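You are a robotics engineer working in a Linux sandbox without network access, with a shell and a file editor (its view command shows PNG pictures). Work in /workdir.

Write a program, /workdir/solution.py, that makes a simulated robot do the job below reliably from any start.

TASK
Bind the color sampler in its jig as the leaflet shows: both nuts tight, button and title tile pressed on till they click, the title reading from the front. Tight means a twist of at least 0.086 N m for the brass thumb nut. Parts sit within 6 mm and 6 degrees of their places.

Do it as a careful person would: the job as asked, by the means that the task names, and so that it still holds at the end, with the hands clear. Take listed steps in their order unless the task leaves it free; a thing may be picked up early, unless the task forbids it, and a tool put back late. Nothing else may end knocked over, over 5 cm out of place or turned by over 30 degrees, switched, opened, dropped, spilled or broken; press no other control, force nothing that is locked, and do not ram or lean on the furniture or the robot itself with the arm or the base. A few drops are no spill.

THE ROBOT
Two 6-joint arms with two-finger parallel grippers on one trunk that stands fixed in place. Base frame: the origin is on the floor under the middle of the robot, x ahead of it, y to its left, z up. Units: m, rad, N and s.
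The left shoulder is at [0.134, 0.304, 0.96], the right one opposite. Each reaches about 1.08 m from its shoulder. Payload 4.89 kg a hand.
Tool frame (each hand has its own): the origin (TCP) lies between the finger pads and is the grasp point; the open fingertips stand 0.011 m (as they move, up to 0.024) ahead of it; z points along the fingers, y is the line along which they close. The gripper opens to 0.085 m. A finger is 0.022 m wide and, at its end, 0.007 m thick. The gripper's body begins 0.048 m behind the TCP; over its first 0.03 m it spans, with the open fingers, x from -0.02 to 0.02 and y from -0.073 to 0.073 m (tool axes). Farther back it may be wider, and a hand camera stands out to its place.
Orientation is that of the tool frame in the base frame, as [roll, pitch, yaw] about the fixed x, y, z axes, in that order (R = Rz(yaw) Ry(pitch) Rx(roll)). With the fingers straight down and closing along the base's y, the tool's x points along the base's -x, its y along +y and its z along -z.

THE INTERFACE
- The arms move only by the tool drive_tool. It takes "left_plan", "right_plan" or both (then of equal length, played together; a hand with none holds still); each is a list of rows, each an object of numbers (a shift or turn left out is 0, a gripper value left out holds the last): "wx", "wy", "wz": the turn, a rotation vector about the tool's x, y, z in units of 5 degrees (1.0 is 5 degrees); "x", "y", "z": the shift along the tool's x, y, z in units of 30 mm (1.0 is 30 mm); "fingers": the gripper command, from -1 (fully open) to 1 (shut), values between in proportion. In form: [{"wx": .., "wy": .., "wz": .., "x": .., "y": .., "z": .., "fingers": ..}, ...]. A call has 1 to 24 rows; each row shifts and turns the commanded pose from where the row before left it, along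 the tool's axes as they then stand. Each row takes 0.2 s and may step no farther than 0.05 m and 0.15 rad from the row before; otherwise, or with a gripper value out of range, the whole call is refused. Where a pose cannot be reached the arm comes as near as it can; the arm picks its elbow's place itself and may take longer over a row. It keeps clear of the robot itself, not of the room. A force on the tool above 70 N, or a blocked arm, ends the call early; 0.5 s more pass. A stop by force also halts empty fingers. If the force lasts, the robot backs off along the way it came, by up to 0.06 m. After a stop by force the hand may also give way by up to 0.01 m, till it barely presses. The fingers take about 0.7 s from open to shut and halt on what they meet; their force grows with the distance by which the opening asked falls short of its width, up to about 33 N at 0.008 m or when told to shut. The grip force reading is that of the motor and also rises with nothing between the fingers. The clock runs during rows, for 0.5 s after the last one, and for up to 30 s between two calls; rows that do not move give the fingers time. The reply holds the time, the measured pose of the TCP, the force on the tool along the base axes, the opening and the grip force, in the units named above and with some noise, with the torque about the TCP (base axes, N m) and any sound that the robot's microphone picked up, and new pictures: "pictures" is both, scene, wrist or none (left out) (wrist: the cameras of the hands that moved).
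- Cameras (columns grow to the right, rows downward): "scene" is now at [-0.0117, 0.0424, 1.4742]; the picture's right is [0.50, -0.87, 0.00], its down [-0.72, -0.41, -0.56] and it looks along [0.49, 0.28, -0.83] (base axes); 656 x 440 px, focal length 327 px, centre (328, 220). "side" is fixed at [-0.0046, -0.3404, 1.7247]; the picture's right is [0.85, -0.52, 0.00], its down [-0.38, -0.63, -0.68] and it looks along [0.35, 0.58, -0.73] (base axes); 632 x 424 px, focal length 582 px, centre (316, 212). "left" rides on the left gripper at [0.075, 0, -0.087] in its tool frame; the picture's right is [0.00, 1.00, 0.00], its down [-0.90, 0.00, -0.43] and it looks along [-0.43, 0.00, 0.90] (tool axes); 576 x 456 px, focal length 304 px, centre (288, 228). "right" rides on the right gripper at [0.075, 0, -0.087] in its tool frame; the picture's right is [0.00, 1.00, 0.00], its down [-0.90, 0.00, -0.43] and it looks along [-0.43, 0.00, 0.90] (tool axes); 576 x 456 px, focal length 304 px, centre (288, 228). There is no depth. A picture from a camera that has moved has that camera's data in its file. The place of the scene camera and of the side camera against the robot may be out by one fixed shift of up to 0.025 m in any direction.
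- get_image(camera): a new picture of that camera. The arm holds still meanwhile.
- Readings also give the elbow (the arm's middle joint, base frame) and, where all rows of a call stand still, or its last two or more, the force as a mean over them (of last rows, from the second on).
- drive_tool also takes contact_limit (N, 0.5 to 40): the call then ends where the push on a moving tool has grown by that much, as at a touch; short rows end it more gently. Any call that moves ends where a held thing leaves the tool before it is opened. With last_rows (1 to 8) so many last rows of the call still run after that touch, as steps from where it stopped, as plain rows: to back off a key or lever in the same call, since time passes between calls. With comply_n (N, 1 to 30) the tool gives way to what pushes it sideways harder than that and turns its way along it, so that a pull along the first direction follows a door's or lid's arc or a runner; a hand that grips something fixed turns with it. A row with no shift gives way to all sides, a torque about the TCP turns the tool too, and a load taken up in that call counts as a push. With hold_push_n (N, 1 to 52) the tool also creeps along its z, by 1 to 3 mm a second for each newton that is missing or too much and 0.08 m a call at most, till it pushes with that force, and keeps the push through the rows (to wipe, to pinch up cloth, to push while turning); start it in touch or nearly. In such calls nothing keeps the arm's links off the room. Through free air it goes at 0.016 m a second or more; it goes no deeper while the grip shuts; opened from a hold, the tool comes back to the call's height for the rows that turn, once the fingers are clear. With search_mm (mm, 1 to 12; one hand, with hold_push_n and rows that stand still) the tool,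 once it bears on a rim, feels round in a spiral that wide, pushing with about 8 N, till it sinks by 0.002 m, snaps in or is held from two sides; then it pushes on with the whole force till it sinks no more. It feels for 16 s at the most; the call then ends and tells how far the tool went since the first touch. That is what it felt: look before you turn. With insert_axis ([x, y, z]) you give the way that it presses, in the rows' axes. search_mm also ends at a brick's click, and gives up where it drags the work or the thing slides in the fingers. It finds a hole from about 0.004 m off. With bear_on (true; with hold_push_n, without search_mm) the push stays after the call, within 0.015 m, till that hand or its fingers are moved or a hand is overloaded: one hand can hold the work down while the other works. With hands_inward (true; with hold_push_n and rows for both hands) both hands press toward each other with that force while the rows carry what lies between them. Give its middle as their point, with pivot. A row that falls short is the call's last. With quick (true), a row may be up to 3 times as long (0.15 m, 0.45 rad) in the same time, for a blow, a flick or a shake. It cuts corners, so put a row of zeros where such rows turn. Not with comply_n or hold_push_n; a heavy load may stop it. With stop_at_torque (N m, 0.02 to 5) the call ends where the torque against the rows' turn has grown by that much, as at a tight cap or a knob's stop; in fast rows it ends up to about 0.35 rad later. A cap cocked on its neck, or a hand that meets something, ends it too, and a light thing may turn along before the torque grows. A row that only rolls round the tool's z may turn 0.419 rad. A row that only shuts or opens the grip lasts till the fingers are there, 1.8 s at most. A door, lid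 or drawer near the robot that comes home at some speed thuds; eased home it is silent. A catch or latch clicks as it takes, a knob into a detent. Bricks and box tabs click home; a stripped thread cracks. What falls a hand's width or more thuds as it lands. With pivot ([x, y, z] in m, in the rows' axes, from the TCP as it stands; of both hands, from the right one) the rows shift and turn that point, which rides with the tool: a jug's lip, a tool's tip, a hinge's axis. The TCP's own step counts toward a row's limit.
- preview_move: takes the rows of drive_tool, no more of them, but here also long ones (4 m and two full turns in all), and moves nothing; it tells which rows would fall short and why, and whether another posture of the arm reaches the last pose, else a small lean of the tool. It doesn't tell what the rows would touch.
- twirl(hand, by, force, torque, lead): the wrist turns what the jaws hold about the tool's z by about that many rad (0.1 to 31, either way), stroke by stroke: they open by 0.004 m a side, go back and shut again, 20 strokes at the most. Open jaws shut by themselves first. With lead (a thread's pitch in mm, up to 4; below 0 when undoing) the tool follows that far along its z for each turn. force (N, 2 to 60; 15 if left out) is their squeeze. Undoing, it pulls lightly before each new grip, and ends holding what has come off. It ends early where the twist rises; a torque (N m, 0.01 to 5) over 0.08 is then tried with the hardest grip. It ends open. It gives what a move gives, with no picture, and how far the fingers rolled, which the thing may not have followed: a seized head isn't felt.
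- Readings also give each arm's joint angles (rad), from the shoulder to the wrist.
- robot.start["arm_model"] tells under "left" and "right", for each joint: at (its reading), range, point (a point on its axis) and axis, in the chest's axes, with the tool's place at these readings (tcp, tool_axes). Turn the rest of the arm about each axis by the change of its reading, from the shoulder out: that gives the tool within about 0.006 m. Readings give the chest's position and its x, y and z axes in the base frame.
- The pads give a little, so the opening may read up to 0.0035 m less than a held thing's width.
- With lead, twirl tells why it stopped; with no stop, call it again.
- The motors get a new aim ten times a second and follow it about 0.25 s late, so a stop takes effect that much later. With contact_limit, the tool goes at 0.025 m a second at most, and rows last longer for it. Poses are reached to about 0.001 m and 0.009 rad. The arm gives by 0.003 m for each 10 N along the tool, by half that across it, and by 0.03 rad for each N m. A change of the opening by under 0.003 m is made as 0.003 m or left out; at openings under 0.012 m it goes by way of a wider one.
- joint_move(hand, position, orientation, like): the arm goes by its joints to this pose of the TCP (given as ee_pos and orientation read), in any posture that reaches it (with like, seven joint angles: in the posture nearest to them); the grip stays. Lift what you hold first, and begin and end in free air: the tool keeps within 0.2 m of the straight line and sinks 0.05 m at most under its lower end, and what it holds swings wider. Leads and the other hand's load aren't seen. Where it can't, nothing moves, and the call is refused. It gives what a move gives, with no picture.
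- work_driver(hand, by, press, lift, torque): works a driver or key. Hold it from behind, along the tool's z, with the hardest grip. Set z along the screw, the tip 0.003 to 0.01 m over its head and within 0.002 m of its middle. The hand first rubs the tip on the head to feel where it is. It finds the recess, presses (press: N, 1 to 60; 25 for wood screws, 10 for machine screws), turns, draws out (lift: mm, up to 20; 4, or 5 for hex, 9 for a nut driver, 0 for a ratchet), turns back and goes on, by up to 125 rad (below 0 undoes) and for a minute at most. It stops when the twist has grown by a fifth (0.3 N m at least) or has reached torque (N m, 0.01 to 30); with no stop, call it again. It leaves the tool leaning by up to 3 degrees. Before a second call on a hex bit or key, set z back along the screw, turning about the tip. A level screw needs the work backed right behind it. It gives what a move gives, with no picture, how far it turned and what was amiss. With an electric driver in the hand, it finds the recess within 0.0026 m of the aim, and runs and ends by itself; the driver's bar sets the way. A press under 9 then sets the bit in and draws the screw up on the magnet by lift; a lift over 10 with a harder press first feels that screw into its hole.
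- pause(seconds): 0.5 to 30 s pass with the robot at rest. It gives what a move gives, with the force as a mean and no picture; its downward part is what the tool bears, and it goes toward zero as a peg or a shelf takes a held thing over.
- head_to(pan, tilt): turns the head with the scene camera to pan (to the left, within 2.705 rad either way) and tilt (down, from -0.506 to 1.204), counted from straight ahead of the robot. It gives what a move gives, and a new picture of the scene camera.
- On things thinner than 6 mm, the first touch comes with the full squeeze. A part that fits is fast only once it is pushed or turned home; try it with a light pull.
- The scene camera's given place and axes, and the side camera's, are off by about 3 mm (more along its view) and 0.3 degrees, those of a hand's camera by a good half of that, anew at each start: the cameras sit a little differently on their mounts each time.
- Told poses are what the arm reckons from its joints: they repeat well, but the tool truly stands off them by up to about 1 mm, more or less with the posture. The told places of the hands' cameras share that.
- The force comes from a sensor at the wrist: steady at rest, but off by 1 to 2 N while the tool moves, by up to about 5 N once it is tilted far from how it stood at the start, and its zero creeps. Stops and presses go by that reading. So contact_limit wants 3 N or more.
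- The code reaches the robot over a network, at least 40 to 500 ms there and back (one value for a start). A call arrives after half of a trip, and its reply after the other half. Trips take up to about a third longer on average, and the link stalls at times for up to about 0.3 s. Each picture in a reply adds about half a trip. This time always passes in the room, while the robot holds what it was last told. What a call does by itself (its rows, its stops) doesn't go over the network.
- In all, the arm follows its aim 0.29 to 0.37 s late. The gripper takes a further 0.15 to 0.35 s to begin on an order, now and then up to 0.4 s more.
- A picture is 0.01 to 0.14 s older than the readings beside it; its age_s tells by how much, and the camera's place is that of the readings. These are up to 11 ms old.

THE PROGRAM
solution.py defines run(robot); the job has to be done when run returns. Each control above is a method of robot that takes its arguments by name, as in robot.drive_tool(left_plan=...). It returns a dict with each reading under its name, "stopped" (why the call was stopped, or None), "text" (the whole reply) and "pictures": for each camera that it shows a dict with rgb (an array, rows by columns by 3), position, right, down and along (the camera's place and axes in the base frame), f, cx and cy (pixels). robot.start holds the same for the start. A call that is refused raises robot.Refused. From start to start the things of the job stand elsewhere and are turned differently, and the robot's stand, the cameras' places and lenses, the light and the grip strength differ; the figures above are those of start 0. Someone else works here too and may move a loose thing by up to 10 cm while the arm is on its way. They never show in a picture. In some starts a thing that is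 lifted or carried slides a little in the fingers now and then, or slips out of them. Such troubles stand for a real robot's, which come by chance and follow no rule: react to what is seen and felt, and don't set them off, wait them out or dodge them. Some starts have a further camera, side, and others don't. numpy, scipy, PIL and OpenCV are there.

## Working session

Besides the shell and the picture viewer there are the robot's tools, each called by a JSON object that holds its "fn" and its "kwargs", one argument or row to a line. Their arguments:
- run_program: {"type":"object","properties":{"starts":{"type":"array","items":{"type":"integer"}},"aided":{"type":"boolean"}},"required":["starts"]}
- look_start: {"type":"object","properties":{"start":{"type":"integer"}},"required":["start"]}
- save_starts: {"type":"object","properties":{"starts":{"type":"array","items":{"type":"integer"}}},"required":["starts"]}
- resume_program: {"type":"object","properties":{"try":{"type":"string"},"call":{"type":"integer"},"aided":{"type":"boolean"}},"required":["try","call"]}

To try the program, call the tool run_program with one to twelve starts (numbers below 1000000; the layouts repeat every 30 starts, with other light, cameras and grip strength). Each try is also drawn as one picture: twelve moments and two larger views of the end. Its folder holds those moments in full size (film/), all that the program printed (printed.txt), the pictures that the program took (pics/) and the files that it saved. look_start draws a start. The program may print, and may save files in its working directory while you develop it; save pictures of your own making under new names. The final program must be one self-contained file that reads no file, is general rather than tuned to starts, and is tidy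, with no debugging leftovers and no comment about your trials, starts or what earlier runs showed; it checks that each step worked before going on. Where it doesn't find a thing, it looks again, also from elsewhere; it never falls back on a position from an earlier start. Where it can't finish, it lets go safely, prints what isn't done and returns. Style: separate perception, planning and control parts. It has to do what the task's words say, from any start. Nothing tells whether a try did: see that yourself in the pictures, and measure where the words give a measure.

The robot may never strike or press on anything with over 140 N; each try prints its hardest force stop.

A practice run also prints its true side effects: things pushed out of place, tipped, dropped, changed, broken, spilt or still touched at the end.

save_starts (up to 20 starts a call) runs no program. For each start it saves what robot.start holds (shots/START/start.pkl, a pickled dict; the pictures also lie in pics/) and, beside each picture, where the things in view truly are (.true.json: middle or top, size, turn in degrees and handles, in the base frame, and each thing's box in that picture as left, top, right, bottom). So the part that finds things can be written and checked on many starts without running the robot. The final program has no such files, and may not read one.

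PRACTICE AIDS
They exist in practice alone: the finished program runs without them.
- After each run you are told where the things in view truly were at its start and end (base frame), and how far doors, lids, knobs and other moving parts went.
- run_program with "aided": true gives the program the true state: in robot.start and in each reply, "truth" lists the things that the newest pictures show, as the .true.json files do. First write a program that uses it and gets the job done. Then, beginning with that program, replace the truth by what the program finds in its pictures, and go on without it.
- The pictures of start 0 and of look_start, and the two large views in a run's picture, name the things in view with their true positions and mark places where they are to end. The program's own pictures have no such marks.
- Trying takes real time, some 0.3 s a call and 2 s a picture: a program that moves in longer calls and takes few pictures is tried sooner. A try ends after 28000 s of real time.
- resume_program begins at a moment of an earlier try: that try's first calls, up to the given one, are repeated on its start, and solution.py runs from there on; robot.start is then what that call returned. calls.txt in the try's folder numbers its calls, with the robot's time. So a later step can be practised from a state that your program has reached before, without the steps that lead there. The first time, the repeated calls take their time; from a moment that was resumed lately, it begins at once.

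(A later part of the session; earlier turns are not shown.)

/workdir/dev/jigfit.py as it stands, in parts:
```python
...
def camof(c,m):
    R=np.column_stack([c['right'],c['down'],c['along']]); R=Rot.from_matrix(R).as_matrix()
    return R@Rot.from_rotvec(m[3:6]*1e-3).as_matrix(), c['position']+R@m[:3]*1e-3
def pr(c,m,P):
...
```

View /workdir/view/a.png

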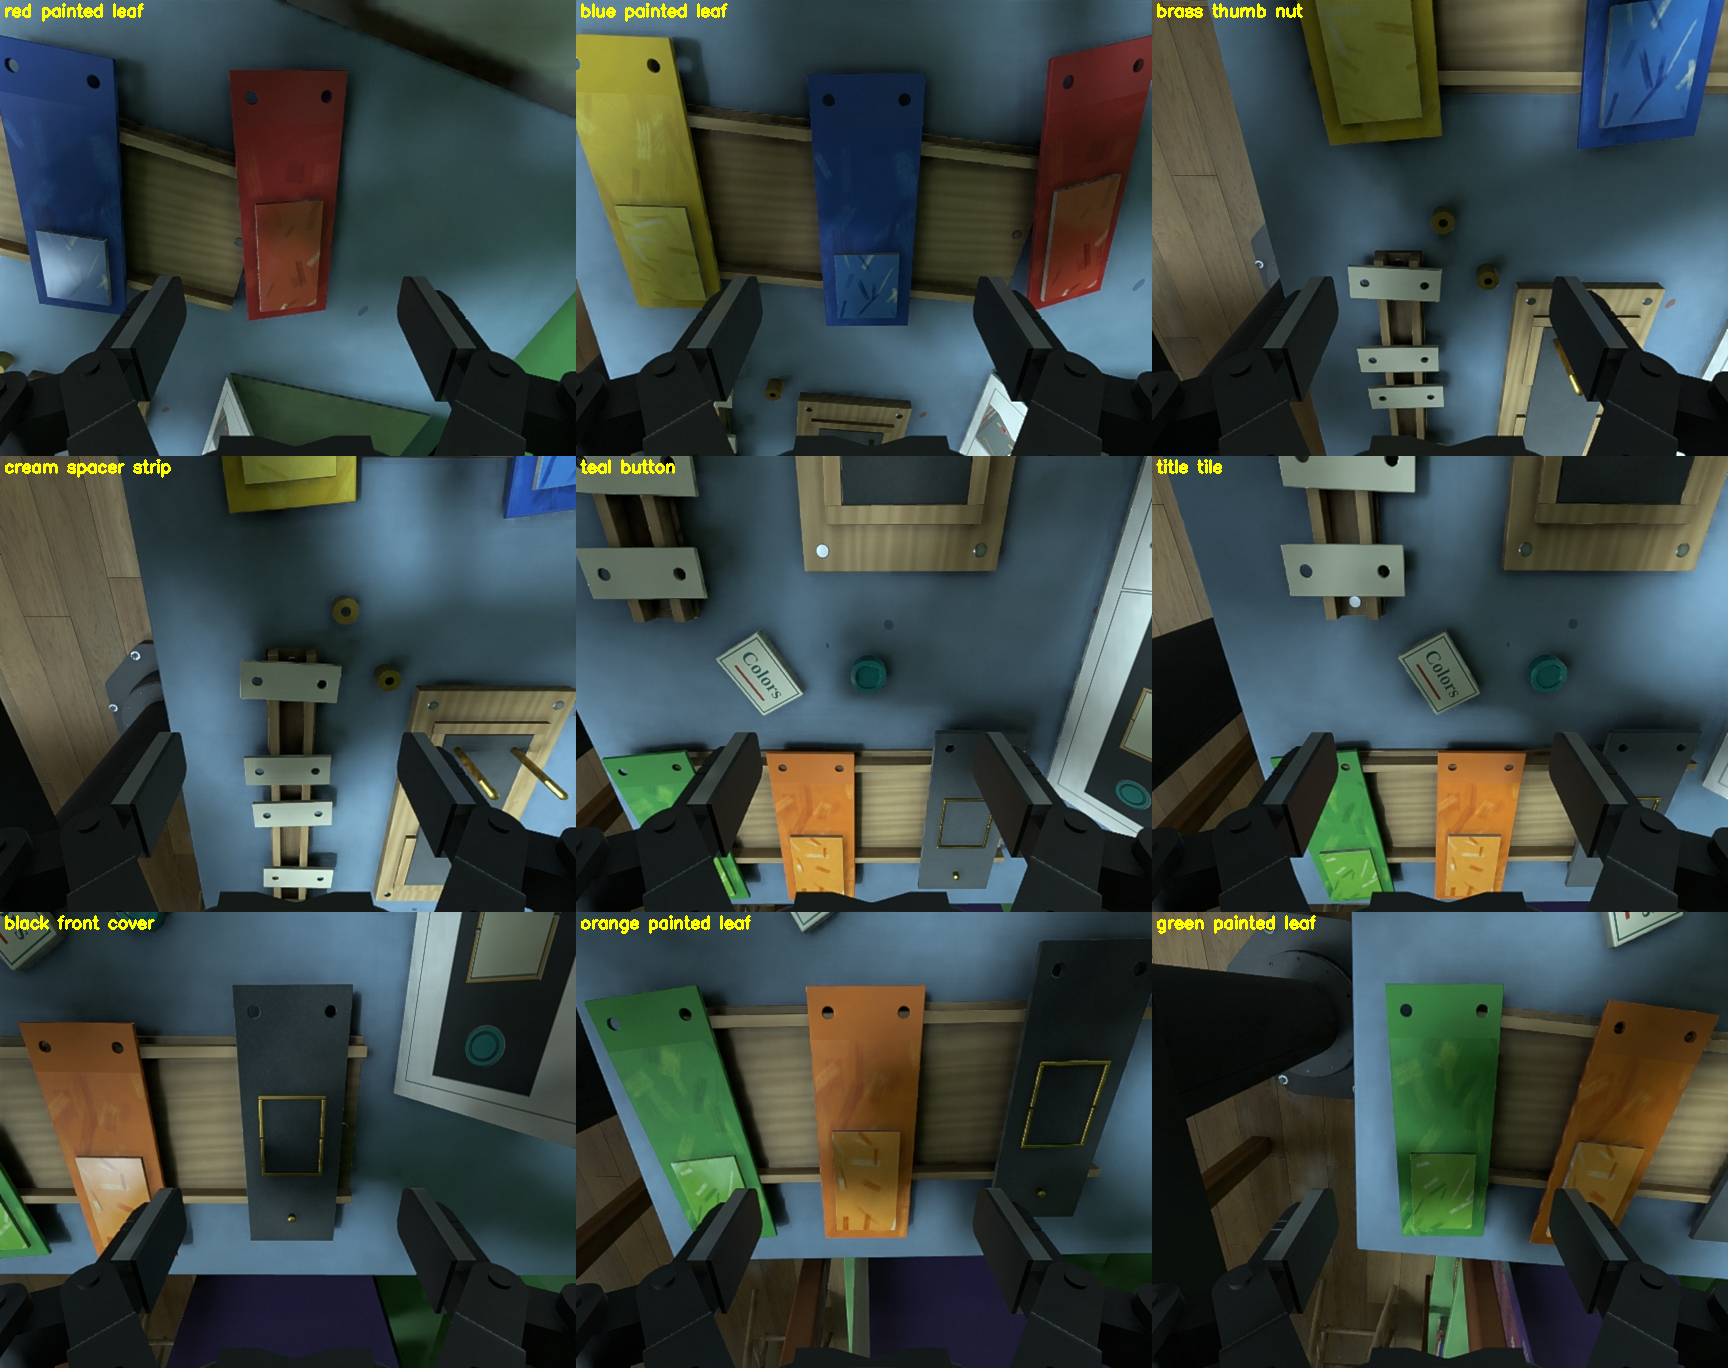

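```bash
mkdir -p /workdir/dev/src && cd /workdir && cat > dev/src/0_head.py <<'E'
"""Binds the colour sampler in its jig with the left arm and its hand camera."""
from dataclasses import dataclass, replace

import cv2
import numpy as np
from scipy.ndimage import gaussian_filter1d
from scipy.optimize import least_squares
from scipy.spatial.transform import Rotation
import pickle  #DBG
np.set_printoptions(precision=4, suppress=True, linewidth=170)  #DBG
def dbg(*a):  #DBG
    with open('log.txt', 'a') as f: print(*a, file=f)  #DBG
def keep(tag, obj):  #DBG
    with open('keep.pkl', 'ab') as f: pickle.dump((tag, obj), f)  #DBG

MM = 0.001
UP = np.array([0.0, 0.0, 1.0])
FINGERS_DOWN = np.diag([1.0, -1.0, -1.0])


# ======================================================================== geometry

def turn(vector):
    return Rotation.from_rotvec(vector).as_matrix()


def wrap(angle):
    return (angle + np.pi) % (2 * np.pi) - np.pi


@dataclass
class Pose:
    """A frame: its origin p and its axes as the columns of R."""
    p: np.ndarray
    R: np.ndarray

    @staticmethod
    def level(p, heading):
        return Pose(np.array(p, float), turn(UP * heading))

    def __matmul__(self, other):
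        return Pose(self.p + self.R @ other.p, self.R @ other.R)

    def inverse(self):
        return Pose(-self.R.T @ self.p, self.R.T)

    def apply(self, points):
        return np.asarray(points, float) @ self.R.T + self.p

    def shifted(self, shift):
        return Pose(self.p + shift, self.R)

    def at_height(self, z):
        return Pose(np.array([self.p[0], self.p[1], z]), self.R)

    def nudged(self, change):
        """Shifted along and turned about its own axes by the six numbers of change."""
        return self @ Pose(np.asarray(change[:3], float), turn(change[3:6]))

    @property
    def heading(self):
        """The turn about the vertical that is left when the lean is taken out."""
        return self.split()[0]

    @property
    def lean(self):
        return float(np.linalg.norm(self.split()[1]))

    def split(self):
        """The heading, and the level rotation vector that leans the frame off the vertical."""
        axis = self.R[:, 2] * np.sign(self.R[2, 2])
        hinge = np.cross(UP, axis)
        size = np.linalg.norm(hinge)
        lean = hinge * (np.arctan2(size, axis[2]) / size if size > 1e-9 else 1.0)
        ahead = turn(-lean) @ self.R[:, 0]
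        return float(np.arctan2(ahead[1], ahead[0])), lean
    def __repr__(self): return f'<{(self.p*1e3).round(2)} h{np.degrees(self.heading):.2f} lean{np.degrees(self.split()[1][:2]).round(2)}>'  #DBG


def tool_pose(p, heading, lean=(0.0, 0.0, 0.0)):
    """Fingers down, with the camera's side of the hand towards the heading."""
    return Pose(np.array(p, float), turn(lean) @ turn(UP * heading) @ FINGERS_DOWN)

E
cat > dev/src/1_model.py <<'E'

# ======================================================================== the kit and the hand

TABLE_Z = 0.74
RACK_HEIGHT = 14 * MM
PLATE = 3 * MM
PLATE_LENGTH, PLATE_WIDTH, SPACER_LENGTH = 160 * MM, 58 * MM, 24 * MM
HOLE_ALONG, HOLE_ACROSS, HOLE_RADIUS = 68 * MM, 19 * MM, 3 * MM
JIG_HEIGHT = 12 * MM
POST_HEIGHT, POST_RADIUS = 44 * MM, 2.5 * MM
STUD_ALONG = -58 * MM

SHOULDER = np.array([0.134, 0.304])
FULL_OPENING = 85 * MM


def tip_reach(opening):
    """How far the fingertips stand ahead of the TCP at this opening."""
    return np.interp(opening / MM, [0, 21, 32, 58, 68, 85], [25.0, 25.3, 24.4, 20.8, 17.9, 12.1]) * MM


@dataclass
class Outline:
    """Points on a part's upper edges, the outward normal there and the height of the wall below."""
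    points: np.ndarray
    normals: np.ndarray
    walls: np.ndarray

    def __add__(self, other):
        return Outline(np.vstack([self.points, other.points]), np.vstack([self.normals, other.normals]),
                       np.concatenate([self.walls, other.walls]))


def edge(start, end, wall, spacing=2.5 * MM):
    """A straight edge with the material on its left."""
    start, end = np.array(start, float), np.array(end, float)
    length = np.linalg.norm(end - start)
    count = max(2, int(length / spacing))
    along = np.linspace(1.5 * MM, length - 1.5 * MM, count)[:, None] / length
    normal = np.cross(end - start, UP) / length
    return Outline(start + along * (end - start), np.tile(normal, (count, 1)), np.full(count, wall))


def rectangle(length, width, wall, z=0.0, spacing=2.5 * MM):
    corners = [(a * length / 2, b * width / 2, z) for a, b in ((1, -1), (1, 1), (-1, 1), (-1, -1))]
    sides = [edge(corners[i], corners[(i + 1) % 4], wall, spacing) for i in range(4)]
    return sum(sides[1:], sides[0])


def circle(centre, radius, wall, hole=False, count=20):
    angles = np.linspace(0, 2 * np.pi, count, endpoint=False)
    out = np.column_stack([np.cos(angles), np.sin(angles), np.zeros(count)])
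    return Outline(np.array(centre) + radius * out, -out if hole else out, np.full(count, wall))


def plate_outline(length, hole_along):
    outline = rectangle(length, PLATE_WIDTH, PLATE, spacing=2 * MM)
    for side in (1, -1):
        outline += circle((hole_along, side * HOLE_ACROSS, 0), HOLE_RADIUS, PLATE, hole=True)
    return outline


def jig_outline():
    """The jig's frame lies in the middle of the back cover's top, with x towards the posts."""
    outline = rectangle(220 * MM, 100 * MM, 8 * MM, z=-4 * MM, spacing=4 * MM)
    x, y, gap = 80.5 * MM, 29.5 * MM, 21 * MM
    for s in (1, -1):
        outline += edge((s * x, s * y, 0), (s * x, -s * y, 0), 0.0)
        outline += edge((-s * x, s * y, 0), (-s * gap, s * y, 0), 0.0)
        outline += edge((s * gap, s * y, 0), (s * x, s * y, 0), 0.0)
    return outline


def posts_outline():
    tips = [circle((HOLE_ALONG, s * HOLE_ACROSS, POST_HEIGHT - 1 * MM), POST_RADIUS, 20 * MM, count=32)
            for s in (1, -1)]
    return tips[0] + tips[1]

E
cat > dev/src/2_see.py <<'E'

# ======================================================================== perception: pictures and edges

class View:
    """One picture with its camera; mount is the correction to the camera's told place."""

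    def __init__(self, picture, tool=None, opening=FULL_OPENING, mount=np.zeros(6)):
        axes = np.column_stack([picture['right'], picture['down'], picture['along']])
        self.told = Pose(np.array(picture['position'], float), Rotation.from_matrix(axes).as_matrix())
        self.camera = self.told.nudged(mount)
        self.rgb = np.asarray(picture['rgb'], np.float32)
        self.focal = picture['f']
        self.centre = np.array([picture['cx'], picture['cy']]) - 0.5
        self.tool = tool
        self.clear = np.ones(self.rgb.shape[:2], np.uint8)
        if tool is not None:
            self._hide_gripper(opening)
        self.clear[:3] = self.clear[-3:] = 0
        self.clear[:, :3] = self.clear[:, -3:] = 0

    def _hide_gripper(self, opening):
        inner, tip = opening / 2 - 1.5 * MM, tip_reach(opening) + 2.5 * MM
        for side in (1, -1):
            pad = [(x, side * y, z) for x in (-14 * MM, 14 * MM) for y in (inner, inner + 13 * MM)
                   for z in (tip, tip - 40 * MM)]
            link = [(x, side * y, z) for x in (-21 * MM, 21 * MM)
                    for y, z in ((inner, tip - 36 * MM), (inner + 36 * MM, tip - 36 * MM),
                                 (0.0, -48 * MM), (75 * MM, -48 * MM))]
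            for corners in (pad, link):
                pixels = np.rint(self.project(self.tool.apply(corners))).astype(np.int32)
                cv2.fillConvexPoly(self.clear, cv2.convexHull(pixels), 0)

    def project(self, points, camera=None):
        camera = camera or self.camera
        local = (np.asarray(points) - camera.p) @ camera.R
        return local[..., :2] / np.maximum(local[..., 2:], 1e-3) * self.focal + self.centre

    def on_plane(self, pixels, z):
        slope = (np.asarray(pixels, float) - self.centre) / self.focal
        rays = np.concatenate([slope, np.ones_like(slope[..., :1])], -1) @ self.camera.R.T
        return self.camera.p + rays * (z - self.camera.p[2]) / rays[..., 2:]

    def sample(self, pixels):
        pixels = np.asarray(pixels, np.float32)
        return cv2.remap(self.rgb, pixels[..., 0], pixels[..., 1], cv2.INTER_LINEAR,
                         borderMode=cv2.BORDER_REPLICATE)

    def shows(self, pixels):
        column, row = np.moveaxis(np.rint(pixels).astype(int), -1, 0)
        rows, columns = self.clear.shape
        return self.clear[np.clip(row, 0, rows - 1), np.clip(column, 0, columns - 1)] > 0


@dataclass
class EdgeMatch:
    """The outline points that a view should show, and the picture's edge found near each."""
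    points: np.ndarray
    found: np.ndarray
    across: np.ndarray
    weight: np.ndarray

    def misses(self, view, pose, camera=None):
        return ((view.project(pose.apply(self.points), camera) - self.found) * self.across).sum(1)


def match_edges(view, outline, pose, reach):
    """Looks for the sharpest change of colour within reach pixels across each outline point."""
    points, normals = pose.apply(outline.points), outline.normals @ pose.R.T
    pixels = view.project(points)
    along = view.project(points + 1e-4 * np.cross(pose.R[:, 2], normals)) - pixels
    along /= np.linalg.norm(along, axis=1, keepdims=True) + 1e-12
    across = np.column_stack([along[:, 1], -along[:, 0]])
    across *= np.sign(((view.project(points + 1e-4 * normals) - pixels) * across).sum(1))[:, None]
    wall = ((view.project(points - outline.walls[:, None] * pose.R[:, 2]) - pixels) * across).sum(1)
    use = view.shows(pixels) & (wall < 0.7)
    if use.sum() < 4:
        return EdgeMatch(np.zeros((0, 3)), np.zeros((0, 2)), np.zeros((0, 2)), np.zeros(0))
    pixels, along, across = pixels[use], along[use], across[use]
    offsets = np.arange(-reach - 3, reach + 3.01, 0.25)
    line = pixels[:, None] + offsets[None, :, None] * across[:, None]
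    profile = sum(view.sample(line + k * along[:, None]) for k in (-1, 0, 1)) / 3
    slope = np.linalg.norm(gaussian_filter1d(profile, 2.8, axis=1, order=1), axis=2)[:, 11:-11] * 4
    offsets = offsets[11:-11]
    peaks = (slope[:, 1:-1] >= slope[:, :-2]) & (slope[:, 1:-1] >= slope[:, 2:])
    nearness = np.exp(-0.5 * (offsets[1:-1] / reach) ** 2)
    best = np.argmax(slope[:, 1:-1] * peaks * nearness, axis=1) + 1
    each = np.arange(len(best))
    before, peak, after = slope[each, best - 1], slope[each, best], slope[each, best + 1]
    offset = offsets[best] + 0.125 * np.clip((after - before) / (2 * peak - before - after + 1e-6), -1, 1)
    weight = np.clip((peak - 1.5) / 4, 0, 1) * peaks[each, best - 1]
    return EdgeMatch(outline.points[use], pixels + offset[:, None] * across, across, weight)


@dataclass
class Fit:
    """A fitted pose, the share of the expected edge points that agree with it, and their number."""
    pose: Pose
    support: float
    count: int


def robust_solve(residuals, size, reach):
    """Least squares in which edge points far from their edge count little; priors come last."""
    x = np.zeros(size)
    for _ in range(4):
        misses, weight = residuals(x)
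        scale = np.sqrt(weight / (1 + (misses / (0.25 * reach)) ** 2))
        slopes = np.column_stack([(residuals(x + 0.01 * step)[0] - misses) / 0.01 for step in np.eye(size)])
        matrix = np.vstack([slopes * scale[:, None], np.eye(size)])
        x = x - np.linalg.lstsq(matrix, np.concatenate([misses * scale, x]), rcond=None)[0]
    return x


def edge_support(views, matches, pose):
    good = [(np.abs(m.misses(v, pose)) < 0.7) & (m.weight > 0.1) for v, m in zip(views, matches)]
    good = np.concatenate(good)
    return (float(good.mean()) if len(good) else 0.0), len(good)


def fit_outline(views, outline, guess, freedom, reaches=(6, 3, 2, 1.5)):
    """Fits a part's pose to the pictures; freedom tells how far each of its six numbers may stray."""
    freedom = np.asarray(freedom, float)
    total = np.zeros(6)
    for reach in reaches:
        matches = [match_edges(view, outline, guess.nudged(total * freedom), reach) for view in views]
        weight = np.concatenate([m.weight for m in matches])

        def residuals(x):
            pose = guess.nudged(x * freedom)
            return np.concatenate([m.misses(v, pose) for v, m in zip(views, matches)]), weight

        total = robust_solve(residuals, total, reach)
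    pose = guess.nudged(total * freedom)
    return Fit(pose, *edge_support(views, matches, pose))


def calibrate(views, jig):
    """Fits the jig's place and the camera's seat on the hand together; the jig's height is given."""
    freedom = np.array([5 * MM] * 3 + [0.01] * 3 + [20 * MM, 20 * MM, 0.1])
    outline, total = jig_outline(), np.zeros(9)

    def unpack(x):
        x = x * freedom
        return x[:6], jig.nudged([x[6], x[7], 0, 0, 0, x[8]])

    for reach in (8, 5, 3, 2, 1.5):
        matches = [match_edges(view, outline, unpack(total)[1], reach) for view in views]
        weight = np.concatenate([m.weight for m in matches])

        def residuals(x):
            mount, pose = unpack(x)
            return np.concatenate([m.misses(v, pose, v.told.nudged(mount)) for v, m in zip(views, matches)]), weight

        total = robust_solve(residuals, total, reach)
        for view in views:
            view.camera = view.told.nudged(unpack(total)[0])
    mount, pose = unpack(total)
    return mount, Fit(pose, *edge_support(views, matches, pose))

E
python3 - <<'E'
import re
p='/workdir/dev/src/2_see.py'; s=open(p).read()
s=s.replace('''def robust_solve(residuals, size, reach):
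    """Least squares in which edge points far from their edge count little; priors come last."""
    x = np.zeros(size)
''','''def robust_solve(residuals, x, reach):
    """Least squares in which points far from their edge count little and x is drawn towards zero."""
    size = len(x)
''')
open(p,'w').write(s)
E
cat > dev/src/5_hand.py <<'E'

# ======================================================================== control

class Blocked(Exception):
    """The arm didn't get where it was sent."""


def wound(pose):
    """The pose's heading, counted so that the wrist's end stop is never crossed between two of them."""
    dx, dy = pose.p[:2] - SHOULDER
    bearing = np.arctan2(dy, dx)
    return bearing + (pose.heading - bearing) % (2 * np.pi)


class Hand:
    """The left arm, its gripper and its camera."""

    def __init__(self, robot):
        self.robot = robot
        self.mount = np.zeros(6)
        self.fingers = -1.0
        self._note(robot.start)
        self.aim = self.pose

    def _note(self, reply):
        self.reply = reply
        self.pose = Pose(np.array(reply['left_ee_pos'], float),
                         Rotation.from_euler('xyz', reply['left_orientation']).as_matrix())
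        self.force = np.array(reply['left_force'], float)
        self.torque = np.array(reply['left_ft_torque'], float)
        self.opening = reply['left_gripper_width']
        self.squeeze = reply['left_finger_force']
        return reply

    def _row(self, start, end):
        step = start.inverse() @ end
        x, y, z = step.p / (30 * MM)
        wx, wy, wz = Rotation.from_matrix(step.R).as_rotvec() / np.radians(5)
        row = dict(x=x, y=y, z=z, wx=wx, wy=wy, wz=wz, fingers=self.fingers)
        return {key: float(value) for key, value in row.items()}

    @staticmethod
    def _between(start, end, step):
        h0, h1, lean0, lean1 = wound(start), wound(end), start.split()[1], end.split()[1]
        swing = abs(h1 - h0) + np.linalg.norm(lean1 - lean0)
        count = max(1, int(np.ceil(max(np.linalg.norm(end.p - start.p) / step, swing / 0.14))))
        return [tool_pose(start.p + (end.p - start.p) * t, h0 + (h1 - h0) * t, lean0 + (lean1 - lean0) * t)
                for t in np.arange(1, count + 1) / count]

    def _drive(self, poses, **options):
        """Sends the poses as rows; tells whether all of them were played."""
        for first in range(0, len(poses), 24):
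            batch = poses[first:first + 24]
            rows = [self._row(a, b) for a, b in zip([self.aim] + batch, batch)]
            self._note(self.robot.drive_tool(left_plan=rows, **options))
            self.aim = batch[-1]
            dbg(f"  drive t{self.reply['t']:.1f} n{len(rows)}", self.aim, 'err', ((self.pose.p-self.aim.p)*1e3).round(2), (Rotation.from_matrix(self.pose.R@self.aim.R.T).as_rotvec()*1e3).round(1), 'F', self.force, self.torque, 'w', self.opening, self.squeeze, options or '', self.reply['stopped'] or '', *[l for l in self.reply['text'].splitlines() if not l.startswith(('left_','right_','t:','chest','head','truth'))])  #DBG
            if self.reply['stopped'] or np.linalg.norm(self.pose.p - self.aim.p) > 15 * MM:
                self.aim = Pose(self.pose.p, self.aim.R if self._turned_as_told() else self.pose.R)
                return False
        return True

    def _turned_as_told(self):
        return Rotation.from_matrix(self.pose.R @ self.aim.R.T).magnitude() < 0.03

    def move(self, *goals, step=40 * MM, **options):
        """Goes through the goals in straight lines; tells whether it got to the last."""
        poses, start = [], self.aim
        for goal in goals:
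            poses += self._between(start, goal, step)
            start = goal
        return self._drive(poses, **options)

    def rest(self, rows=3):
        self._drive([self.aim] * rows)

    def set_opening(self, opening):
        self.fingers = float(np.clip(1 - 2 * opening / FULL_OPENING, -1, 1))
        self.rest(4)

    def look(self):
        reply = self.robot.get_image(camera='left')
        self.truth = reply.get('truth')  #DBG
        keep('view', (reply['pictures']['left'], self.pose.p, self.pose.R, self.opening, self.mount, self.truth))  #DBG
        return View(reply['pictures']['left'], self.pose, self.opening, self.mount)

E
cat > dev/src/t1.py <<'E'
LEAF = plate_outline(PLATE_LENGTH, HOLE_ALONG)
SPACER = plate_outline(SPACER_LENGTH, 0.0)
LOOSE = [10*MM, 10*MM, 3*MM, 0.03, 0.03, 0.2]

def servo(hand, point_in_tool, target, tol=0.2*MM, tries=4):
    for _ in range(tries):
        miss = target - hand.pose.apply(point_in_tool)
        miss[2] = 0
        dbg('   miss', miss*1e3)
        if np.linalg.norm(miss) < tol: return
        goal = hand.aim.shifted(miss)
        hand.move(goal.shifted(UP*4*MM), goal.shifted(UP*4*MM), goal, step=2*MM)

def run(robot):
    hand = Hand(robot)
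    T = {}
    def note(tr):
        for t in tr or []: T[(t['name'], tuple(t['centre']))] = t
    note(robot.start['truth'])
    fc = [t for t in T.values() if t['name'] == 'black front cover'][0]['centre']
    jig = Pose.level([0.49, fc[1] + 0.285, TABLE_Z + JIG_HEIGHT], np.pi/2)
    H = np.pi/2
    views = []
    for dp, h in (([0.03, 0, 0.118], 2*H), ([0, 0.02, 0.118], 3*H), ([0, -0.02, 0.118], H), ([0, 0, 0.07], H)):
        hand.move(tool_pose(jig.p + dp, h)); views.append(hand.look()); note(hand.truth)
    hand.set_opening(20*MM); hand.look()
    hand.move(tool_pose(jig.p + UP*(tip_reach(hand.opening)+6*MM), H))
    hand.move(tool_pose(jig.p + UP*(tip_reach(hand.opening)-6*MM), H), step=1*MM, contact_limit=4)
    dbg('touch z', hand.pose.p[2] - tip_reach(hand.opening))
    hand.move(tool_pose(jig.p + UP*0.075, H)); hand.set_opening(70*MM)
    hand.mount, f = calibrate(views, jig); jig = f.pose
    dbg('mount', hand.mount*1e3, f)
    v = hand.look()
    posts = fit_outline([v], posts_outline(), jig, [2*MM, 2*MM, 0.3*MM, 0, 0, 0.002], (3,2,1.5)); dbg('posts', posts)
    spacers = [t for t in T.values() if 'spacer' in t['name']]
    order = []
    for i, n in enumerate(['blue', 'green', 'yellow', 'orange', 'red', 'black']):
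        order.append([t for t in T.values() if t['name'].startswith(n) and t['centre'][2] < 0.8 and 'back' not in t['name']][0])
        if i < 5: order.append(spacers[i])
    for level, t in enumerate(order):
        dbg('=====', t)
        leaf = t['size'][0] > 0.1
        outline, along = (LEAF, HOLE_ALONG) if leaf else (SPACER, 0.0)
        part = Pose.level([*t['centre'][:2], 0.757], np.radians(t['yaw']) + np.pi)
        hand.move(hand.aim.at_height(0.84), tool_pose(part.apply([along-0.068, 0, 0.075]), part.heading))
        f = fit_outline([hand.look()], outline, part, LOOSE); dbg('part', f); part = f.pose
        grip = tool_pose(part.p + UP*(tip_reach(PLATE_WIDTH) - PLATE - 2*MM), part.heading)
        hand.move(grip.shifted(UP*15*MM)); hand.move(grip, step=5*MM, contact_limit=6)
        hand.set_opening(0)
        held = hand.pose.inverse() @ part
        v = hand.look(); f = fit_outline([v], outline, hand.pose @ held, LOOSE); dbg('gripped', f, hand.pose.inverse() @ f.pose)
        held = hand.pose.inverse() @ f.pose
        goal = jig.nudged([HOLE_ALONG - along, 0, POST_HEIGHT + PLATE + 3*MM, 0, 0, 0])
        hand.move(hand.aim.at_height(0.835), (goal @ held.inverse()).at_height(0.835), step=25*MM)
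        v = hand.look(); f = fit_outline([v], outline, hand.pose @ held, LOOSE); held = hand.pose.inverse() @ f.pose; dbg('carried', f, held)
        hand.move(goal @ held.inverse(), step=4*MM)
        target = posts.pose.apply([HOLE_ALONG, 0, 0])
        servo(hand, held.apply([along, 0, -PLATE]), target)
        v = hand.look(); f = fit_outline([v], outline, hand.pose @ held, LOOSE); dbg('hover', f, hand.pose.inverse() @ f.pose)
        ok = hand.move(hand.aim.shifted(-UP*8*MM), step=1*MM, contact_limit=3)
        dbg('   miss', (target - hand.pose.apply(held.apply([along, 0, -PLATE])))*1e3, ok)
        hand.look()
        z = jig.p[2] + (level+1)*PLATE + 2.5*MM
        ok = hand.move(hand.aim.shifted(UP*(z - (hand.pose@held).p[2])), step=4*MM, contact_limit=4)
        dbg('   miss', (target - hand.pose.apply(held.apply([along, 0, -PLATE])))*1e3, ok)
        hand.look()
        hand.set_opening(70*MM)
        hand.move(hand.aim.at_height(0.83), step=15*MM)
        hand.move(tool_pose(jig.p + UP*0.078, H))
        v = hand.look(); f = fit_outline([v], outline, goal.at_height(z-2.5*MM), LOOSE, (3,2,1.5)); dbg('placed', f)
        dbg('posts', fit_outline([v], posts_outline(), jig, [2*MM, 2*MM, 0.3*MM, 0, 0, 0.002], (3,2,1.5)))
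E
cat > dev/build.py <<'E'
import sys,glob,os
os.chdir('/workdir/dev/src')
args=sys.argv[1:]; final='final' in args; args=[a for a in args if a!='final']
parts=sorted(glob.glob('[0-9]_*.py'))
s=''.join(open(f).read() for f in parts+args)
if final: s=''.join(l for l in s.splitlines(True) if '#DBG' not in l)
open('/workdir/solution.py','w').write(s); compile(s,'solution.py','exec'); print(len(s.splitlines()),'lines')
E
python3 dev/build.py t1.py
```

```text
477 lines
```

{"fn": "run_program", "kwargs": {
  "starts": [0],
  "aided": true
}}

```text
start 0: the program ran to its end; ended at 429 s after 249 calls; force stops 0; side effects: none; picture: runs/007_start0/film.png
truly, at the start (base frame, m): blue painted leaf middle [0.458, 0.635, 0.757], turned -84.0 degrees; cream spacer strip middle [0.36, 0.475, 0.755], turned -90.0 degrees; green painted leaf middle [0.367, 0.099, 0.757], turned -98.0 degrees; cream spacer strip middle [0.365, 0.428, 0.755], turned -96.0 degrees; yellow painted leaf middle [0.342, 0.669, 0.757], turned -95.0 degrees; cream spacer strip middle [0.359, 0.38, 0.755], turned -101.0 degrees; orange painted leaf middle [0.46, 0.072, 0.757], turned -89.0 degrees; cream spacer strip middle [0.355, 0.328, 0.755], turned -90.0 degrees; red painted leaf middle [0.546, 0.636, 0.757], turned -87.0 degrees; cream spacer strip middle [0.36, 0.244, 0.755], turned -95.0 degrees; black front cover middle [0.545, 0.08, 0.758], turned -90.0 degrees; brass thumb nut middle [0.551, 0.414, 0.745], turned -12.0 degrees; brass thumb nut middle [0.468, 0.484, 0.745], turned -88.0 degrees; title tile middle [0.444, 0.224, 0.744], turned -106.0 degrees; teal button middle [0.563, 0.269, 0.745], turned -103.0 degrees; green sample album middle [0.539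, -0.279, 1.122], turned -90.0 degrees
truly, at the end (base frame, m): blue painted leaf middle [0.49, 0.366, 0.756], turned -90.0 degrees; cream spacer strip middle [0.49, 0.434, 0.757], turned -90.0 degrees; green painted leaf middle [0.49, 0.365, 0.762], turned -90.0 degrees; cream spacer strip middle [0.49, 0.433, 0.763], turned -90.0 degrees; yellow painted leaf middle [0.49, 0.365, 0.768], turned -90.0 degrees; cream spacer strip middle [0.49, 0.433, 0.769], turned -89.0 degrees; orange painted leaf middle [0.49, 0.366, 0.774], turned -90.0 degrees; cream spacer strip middle [0.49, 0.434, 0.775], turned -90.0 degrees; red painted leaf middle [0.49, 0.365, 0.78], turned -90.0 degrees; cream spacer strip middle [0.489, 0.433, 0.785], turned -91.0 degrees; black front cover middle [0.491, 0.365, 0.789], turned -90.0 degrees; brass thumb nut middle [0.551, 0.414, 0.745], turned -12.0 degrees; brass thumb nut middle [0.468, 0.484, 0.745], turned -88.0 degrees; title tile middle [0.444, 0.224, 0.744], turned -106.0 degrees; teal button middle [0.563, 0.269, 0.745], turned -103.0 degrees; black back cover middle [0.49, 0.365, 0.772], turned -90.0 degrees
```

View /workdir/runs/007_start0/film.png

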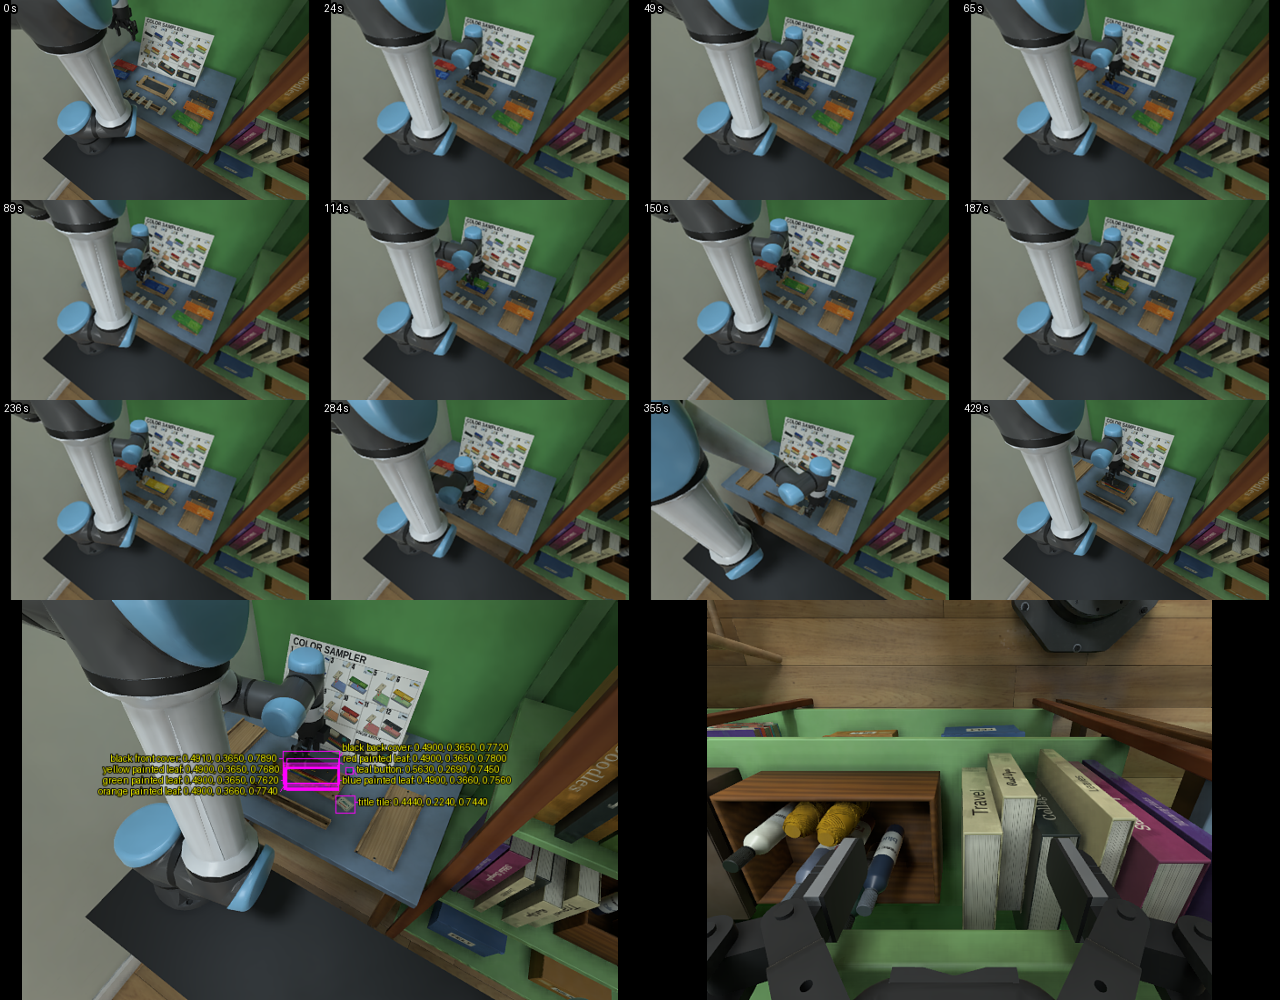

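```bash
cd /workdir; head -62 runs/007_start0/log.txt | cut -c1-330
```

```text
  drive t2.1 n6 <[520. 365. 870.] h180.00 lean[ 0. -0.]> err [-0.7 -0.4  0.1] [3.6 2.  1.6] F [-0.2  0.6 -0.2] [-0.1  -0.02 -0.01] w 0.0853 0.1   left joints allow a turn about the tool's z of: [2.793, -3.142]
  drive t6.1 n12 <[490. 385. 870.] h-90.00 lean[ 0. -0.]> err [-0.3  0.  -0.1] [-3.   1.6 -1.2] F [ 0.2 -0.4  0.2] [0.03 0.05 0.  ] w 0.0853 0.0   left joints allow a turn about the tool's z of: [4.363, -1.571]
  drive t12.6 n23 <[490. 345. 870.] h90.00 lean[ 0. -0.]> err [-0.3  0.3  0.2] [ 3.  -0.4 -2.8] F [ 0.  -0.7 -0.4] [0.09 0.03 0.02] w 0.0853 0.1   left joints allow a turn about the tool's z of: [1.222, -4.712]
  drive t14.8 n2 <[490. 365. 822.] h90.00 lean[ 0. -0.]> err [-0.1  0.3  0.1] [ 2.  -0.6 -1.8] F [-0.6 -0.6  0.4] [ 0.09 -0.08  0.01] w 0.0853 0.1   left joints allow a turn about the tool's z of: [1.222, -4.712]
  drive t18.0 n4 <[490. 365. 822.] h90.00 lean[ 0. -0.]> err [-0.1  0.2  0.2] [ 2.  -1.6 -1.8] F [-0.2 -0.9  0.3] [ 0.13 -0.02  0.  ] w 0.0205 0.0   left joints allow a turn about the tool's z of: [1.222, -4.712]
  drive t19.9 n1 <[490.   365.   783.29] h90.00 lean[ 0. -0.]> err [-0.3   0.1   0.01] [ 2.  -0.6 -1.8] F [ 0.  -0.5 -0.1] [0.08 0.02 0.01] w 0.0205 0.0   left joints allow a turn about the tool's z of: [1.222, -4.712]
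  drive t22.9 n13 <[490.   365.   771.29] h90.00 lean[ 0. -0.]> err [-0.2  -0.1   5.91] [ 2.  -0.6 -1.8] F [-0.3  0.4  0.8] [-0.06 -0.04  0.  ] w 0.0205 0.0 {'contact_limit': 4} stopped in row 10 (left hand): the force on the tool changed by as much as was asked; the commanded pose now lies on the row's line, as far along as the
touch z 0.7519071428571429
  drive t24.3 n2 <[490. 365. 827.] h90.00 lean[ 0. -0.]> err [-0.1  0.   0.4] [ 3.  -1.6 -1.8] F [-0.4  0.1 -0.8] [-0.01 -0.04 -0.01] w 0.0205 0.0   left joints allow a turn about the tool's z of: [1.222, -4.712]
  drive t27.0 n4 <[490. 365. 827.] h90.00 lean[ 0. -0.]> err [ 0.  -0.1  0.3] [ 2.  -1.6 -1.8] F [-0.3  0.  -0.9] [-0.01 -0.04 -0.01] w 0.0705 0.1   left joints allow a turn about the tool's z of: [1.222, -4.712]
mount [-1.8066  1.625  -0.9526 -0.7393 -1.6211 -0.3057] Fit(pose=<[489.31 365.58 752.  ] h90.19 lean[0. 0.]>, support=0.9909008189262967, count=1099)
posts Fit(pose=<[489.3  365.63 751.84] h90.20 lean[0. 0.]>, support=0.9444444444444444, count=36)
===== {'name': 'blue painted leaf', 'centre': [0.458, 0.635, 0.757], 'size': [0.16, 0.058, 0.006], 'yaw': -84.0, 'tilt': 0, 'foot_top_z': [0.754, 0.76]}
  drive t30.5 n8 <[458. 635. 832.] h96.00 lean[ 0. -0.]> err [0.6 0.9 0.5] [-2.4  3.4 -1.5] F [-0.2 -0.2  0. ] [ 0.02 -0.01  0.  ] w 0.0705 0.0   left joints allow a turn about the tool's z of: [0.698, -5.236]
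part Fit(pose=<[456.96 635.95 756.28] h96.00 lean[0.01 0.2 ]>, support=0.976, count=250)
  drive t32.6 n2 <[456.96 635.95 787.08] h96.00 lean[ 0. -0.]> err [ 0.54 -0.15 -0.08] [ 1.8  1.8 -3.5] F [ 0.1 -0.5  0.3] [0.06 0.02 0.01] w 0.0705 0.0   left joints allow a turn about the tool's z of: [0.698, -5.236]
  drive t34.4 n4 <[456.96 635.95 772.08] h96.00 lean[ 0. -0.]> err [ 0.84 -0.05  0.12] [ 3.  -0.3 -1.5] F [-0.3  0.   0.6] [ 0.   -0.04  0.04] w 0.0705 0.2 {'contact_limit': 6}  left joints allow a turn about the tool's z of: [0.698, -5.236]
  drive t36.7 n4 <[456.96 635.95 772.08] h96.00 lean[ 0. -0.]> err [ 0.84 -0.05  0.22] [ 3.  -0.3 -3.5] F [-0.8  0.6  0.4] [-0.09 -0.09  0.03] w 0.058 33.1   left joints allow a turn about the tool's z of: [0.698, -5.236]
gripped Fit(pose=<[457.02 635.74 756.4 ] h95.91 lean[-0.26 -0.07]>, support=0.9122807017543859, count=114) <[-0.13 -0.8  15.89] h-0.12 lean[-0.01 -0.43]>
  drive t41.2 n14 <[490.12 365.59 835.  ] h90.08 lean[0.43 0.01]> err [-0.12 -0.29  0.2 ] [ 1.4  3.4 -3.1] F [-1.1  0.5 -0.8] [-0.09 -0.14 -0.02] w 0.058 32.9   left joints allow a turn about the tool's z of: [1.222, -4.712]
carried Fit(pose=<[489.45 365.86 819.46] h89.93 lean[ 0.36 -0.59]>, support=0.9911504424778761, count=113) <[ 0.41 -0.5  15.75] h-0.03 lean[-0.79 -0.16]>
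  drive t43.9 n5 <[490.03 365.13 817.74] h90.16 lean[0.16 0.79]> err [-0.23  0.47  0.06] [ 0.2 -5.2 -6.6] F [0.  0.1 0.3] [-0.02  0.01  0.01] w 0.058 32.8   left joints allow a turn about the tool's z of: [1.222, -4.712]
   miss [-0.3401 -0.4318  0.    ]
  drive t46.5 n7 <[489.69 364.69 817.74] h90.16 lean[0.16 0.79]> err [ 0.41  0.41 -0.04] [ 0.2 -5.2 -6.6] F [-0.5 -0.3 -0.5] [ 0.06 -0.06  0.01] w 0.058 33.1   left joints allow a turn about the tool's z of: [1.222, -4.712]
   miss [-0.6401  0.0682  0.    ]
  drive t48.9 n7 <[489.05 364.76 817.74] h90.16 lean[0.16 0.79]> err [ 0.15 -0.26 -0.14] [ 0.2 -5.2 -6.6] F [-0.2  0.  -0.2] [ 0.   -0.03  0.  ] w 0.058 32.1   left joints allow a turn about the tool's z of: [1.222, -4.712]
   miss [0.2599 0.6682 0.    ]
  drive t51.4 n7 <[489.31 365.43 817.74] h90.16 lean[0.16 0.79]> err [-0.01  0.37  0.36] [ 0.2 -5.2 -6.6] F [ 0.   0.3 -0.1] [-0.06  0.04  0.01] w 0.058 32.5   left joints allow a turn about the tool's z of: [1.222, -4.712]
   miss [ 0.1599 -0.6318  0.    ]
  drive t53.9 n7 <[489.47 364.8  817.74] h90.16 lean[0.16 0.79]> err [-0.17 -0.5   0.26] [ 0.2 -5.2 -6.6] F [ 0.4  0.6 -0.5] [-0.11  0.07  0.  ] w 0.058 32.5   left joints allow a turn about the tool's z of: [1.222, -4.712]
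hover Fit(pose=<[488.3  364.64 801.91] h89.94 lean[ 0.2 -0.5]>, support=0.9739130434782609, count=115) <[ 0.29 -0.86 16.1 ] h-0.16 lean[-0.99  0.03]>
  drive t57.2 n9 <[489.47 364.8  809.74] h90.16 lean[0.16 0.79]> err [-0.17 -0.1   2.46] [ 4.2 -0.2 -6.6] F [ 0.  -0.3 -0.5] [0.06 0.02 0.01] w 0.058 32.5 {'contact_limit': 3} stopped in row 9 (left hand): the force on the tool changed by as much as was asked; the commanded pose now lies on the row's line, as far along as the to
   miss [  0.2542   0.3935 -41.9059] False
  drive t59.8 n10 <[489.3  364.7  773.24] h90.16 lean[0.16 0.79]> err [ 0.5   0.3  27.26] [ 4.2 -0.2 -6.6] F [-0.2 -0.1 -0.4] [ 0.   -0.02  0.01] w 0.058 32.8 {'contact_limit': 4} stopped in row 5 (left hand): the force on the tool changed by as much as was asked; the commanded pose now lies on the row's line, as far along as th
   miss [ -0.2458   0.0935 -30.2059] False
  drive t62.6 n4 <[489.8 365.  800.5] h90.16 lean[0.16 0.79]> err [0.  0.  0.1] [ 4.2 -0.2 -6.6] F [-0.2  0.2  0. ] [-0.03 -0.03  0.  ] w 0.07 0.0   left joints allow a turn about the tool's z of: [1.222, -4.712]
  drive t64.0 n2 <[489.8 365.  830. ] h90.16 lean[0.16 0.79]> err [ 0.  -0.3  0.5] [ 4.2 -0.2 -6.6] F [-0.1  0.2 -0.2] [-0.03  0.    0.02] w 0.07 0.0   left joints allow a turn about the tool's z of: [1.222, -4.712]
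  drive t65.3 n1 <[489.31 365.58 830.  ] h90.00 lean[ 0. -0.]> err [-0.31  0.22  0.1 ] [ 4.   1.6 -3.8] F [ 0.  -0.4 -0.2] [0.04 0.01 0.01] w 0.07 0.1   left joints allow a turn about the tool's z of: [1.222, -4.712]
placed Fit(pose=<[489.27 365.88 755.07] h90.26 lean[-0.09  0.05]>, support=0.932, count=250)
posts Fit(pose=<[489.46 365.67 751.87] h90.20 lean[0. 0.]>, support=1.0, count=37)
===== {'name': 'cream spacer strip', 'centre': [0.36, 0.475, 0.755], 'size': [0.024, 0.058, 0.003], 'yaw': -90.0, 'tilt': 0, 'foot_top_z': [0.754, 0.757]}
  drive t68.0 n5 <[360. 407. 832.] h90.00 lean[ 0. -0.]> err [-0.8  0.4  0.1] [ 2.  -1.6 -3.8] F [ 0.5 -0.7 -0.4] [0.12 0.08 0.01] w 0.07 0.1   left joints allow a turn about the tool's z of: [1.047, -5.061]
part Fit(pose=<[359.05 475.57 756.21] h90.07 lean[-0.06  0.21]>, support=1.0, count=116)
  drive t70.3 n3 <[359.05 475.57 787.01] h90.07 lean[ 0. -0.]> err [-0.05  0.63  0.29] [ 0.   1.6 -4.9] F [ 0.2 -0.6  0. ] [0.1  0.03 0.  ] w 0.07 0.0   left joints allow a turn about the tool's z of: [0.698, -5.236]
  drive t72.1 n4 <[359.05 475.57 772.01] h90.07 lean[ 0. -0.]> err [-0.15  0.63  0.09] [ 4.   1.6 -4.9] F [ 0.2 -0.2 -0.1] [0.04 0.05 0.02] w 0.07 0.1 {'contact_limit': 6}  left joints allow a turn about the tool's z of: [0.698, -5.236]
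  drive t74.5 n4 <[359.05 475.57 772.01] h90.07 lean[ 0. -0.]> err [-0.15  0.63  0.29] [ 4.   1.6 -4.9] F [0.2 0.1 0.4] [-0.02  0.05  0.03] w 0.058 32.9   left joints allow a turn about the tool's z of: [0.698, -5.236]
gripped Fit(pose=<[358.16 475.72 756.43] h90.94 lean[0.11 0.39]>, support=1.0, count=49) <[-0.55 -0.72 15.87] h-1.15 lean[ 0.3  -0.12]>
  drive t78.0 n9 <[489.72 434.09 835.  ] h89.04 lean[ 0.11 -0.31]> err [0.58 0.01 0.1 ] [ 1.9 -1.3 -3.1] F [-0.6  0.  -0.1] [-0.01 -0.07 -0.01] w 0.058 33.1   left joints allow a turn about the tool's z of: [1.047, -4.887]
carried Fit(pose=<[489.31 433.48 819.14] h89.79 lean[0.01 0.15]>, support=0.9591836734693877, count=49) <[-0.71 -1.08 15.96] h-0.92 lean[ 0.53 -0.22]>
  drive t80.6 n5 <[490.03 434.21 817.97] h89.27 lean[ 0.21 -0.53]> err [ 0.17  0.19 -0.07] [ 0.2  0.6 -7.1] F [-0.2 -0.5  0.6] [ 0.06 -0.02  0.  ] w 0.058 32.5   left joints allow a turn about the tool's z of: [1.047, -4.887]
   miss [-0.1755 -0.1452  0.    ]
  drive t83.1 n7 <[489.85 434.07 817.97] h89.27 lean[ 0.21 -0.53]> err [0.35 0.33 0.13] [ 0.2  0.6 -7.1] F [-0.6  0.   0.5] [-0.02 -0.06  0.01] w 0.058 33.1   left joints allow a turn about the tool's z of: [1.047, -4.887]
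   miss [-0.1755 -0.1452  0.    ]
  drive t85.5 n7 <[489.68 433.92 817.97] h89.27 lean[ 0.21 -0.53]> err [0.42 0.38 0.23] [ 0.2  0.6 -7.1] F [-0.1 -0.5  0.5] [0.07 0.01 0.01] w 0.058 32.8   left joints allow a turn about the tool's z of: [1.047, -4.887]
   miss [-0.0755 -0.0452  0.    ]
hover Fit(pose=<[489.53 433.33 802.23] h89.56 lean[-0.15  0.36]>, support=0.9583333333333334, count=48) <[-1.05 -0.68 15.96] h-0.70 lean[ 0.85 -0.39]>
  drive t89.0 n9 <[489.68 433.92 809.97] h89.27 lean[ 0.21 -0.53]> err [ 0.62  0.38 -0.17] [ 0.2  0.6 -7.1] F [-0.2 -0.1  0.1] [ 0.03 -0.03  0.03] w 0.058 33.2 {'contact_limit': 3}  left joints allow a turn about the tool's z of: [1.047, -4.887]
   miss [ -0.2755  -0.0452 -38.9887] True
  drive t91.5 n9 <[489.68 433.92 776.63] h89.27 lean[ 0.21 -0.53]> err [ 0.42  0.48 24.17] [ 0.2  2.6 -7.1] F [0.7 0.  0.8] [-0.03  0.09  0.02] w 0.058 32.6 {'contact_limit': 4} stopped in row 5 (left hand): the force on the tool changed by as much as was asked; the commanded pose now lies on the row's line, as far along as the 
   miss [ -0.0376  -0.146  -29.9906] False
  drive t94.6 n4 <[490.1 434.4 800.8] h89.27 lean[ 0.21 -0.53]> err [ 0.  -0.1  0. ] [-0.8  2.6  1.9] F [0.2 0.2 0.2] [-0.04  0.06  0.01] w 0.0705 0.0   left joints allow a turn about the tool's z of: [1.047, -4.887]
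  drive t96.1 n2 <[490.1 434.4 830. ] h89.27 lean[ 0.21 -0.53]> err [ 0.  -0.1 -0.7] [-0.8  2.6  1.9] F [-0.4  0.3 -0.3] [-0.03 -0.04  0.  ] w 0.0705 0.0   left joints allow a turn about the tool's z of: [1.047, -4.887]
```

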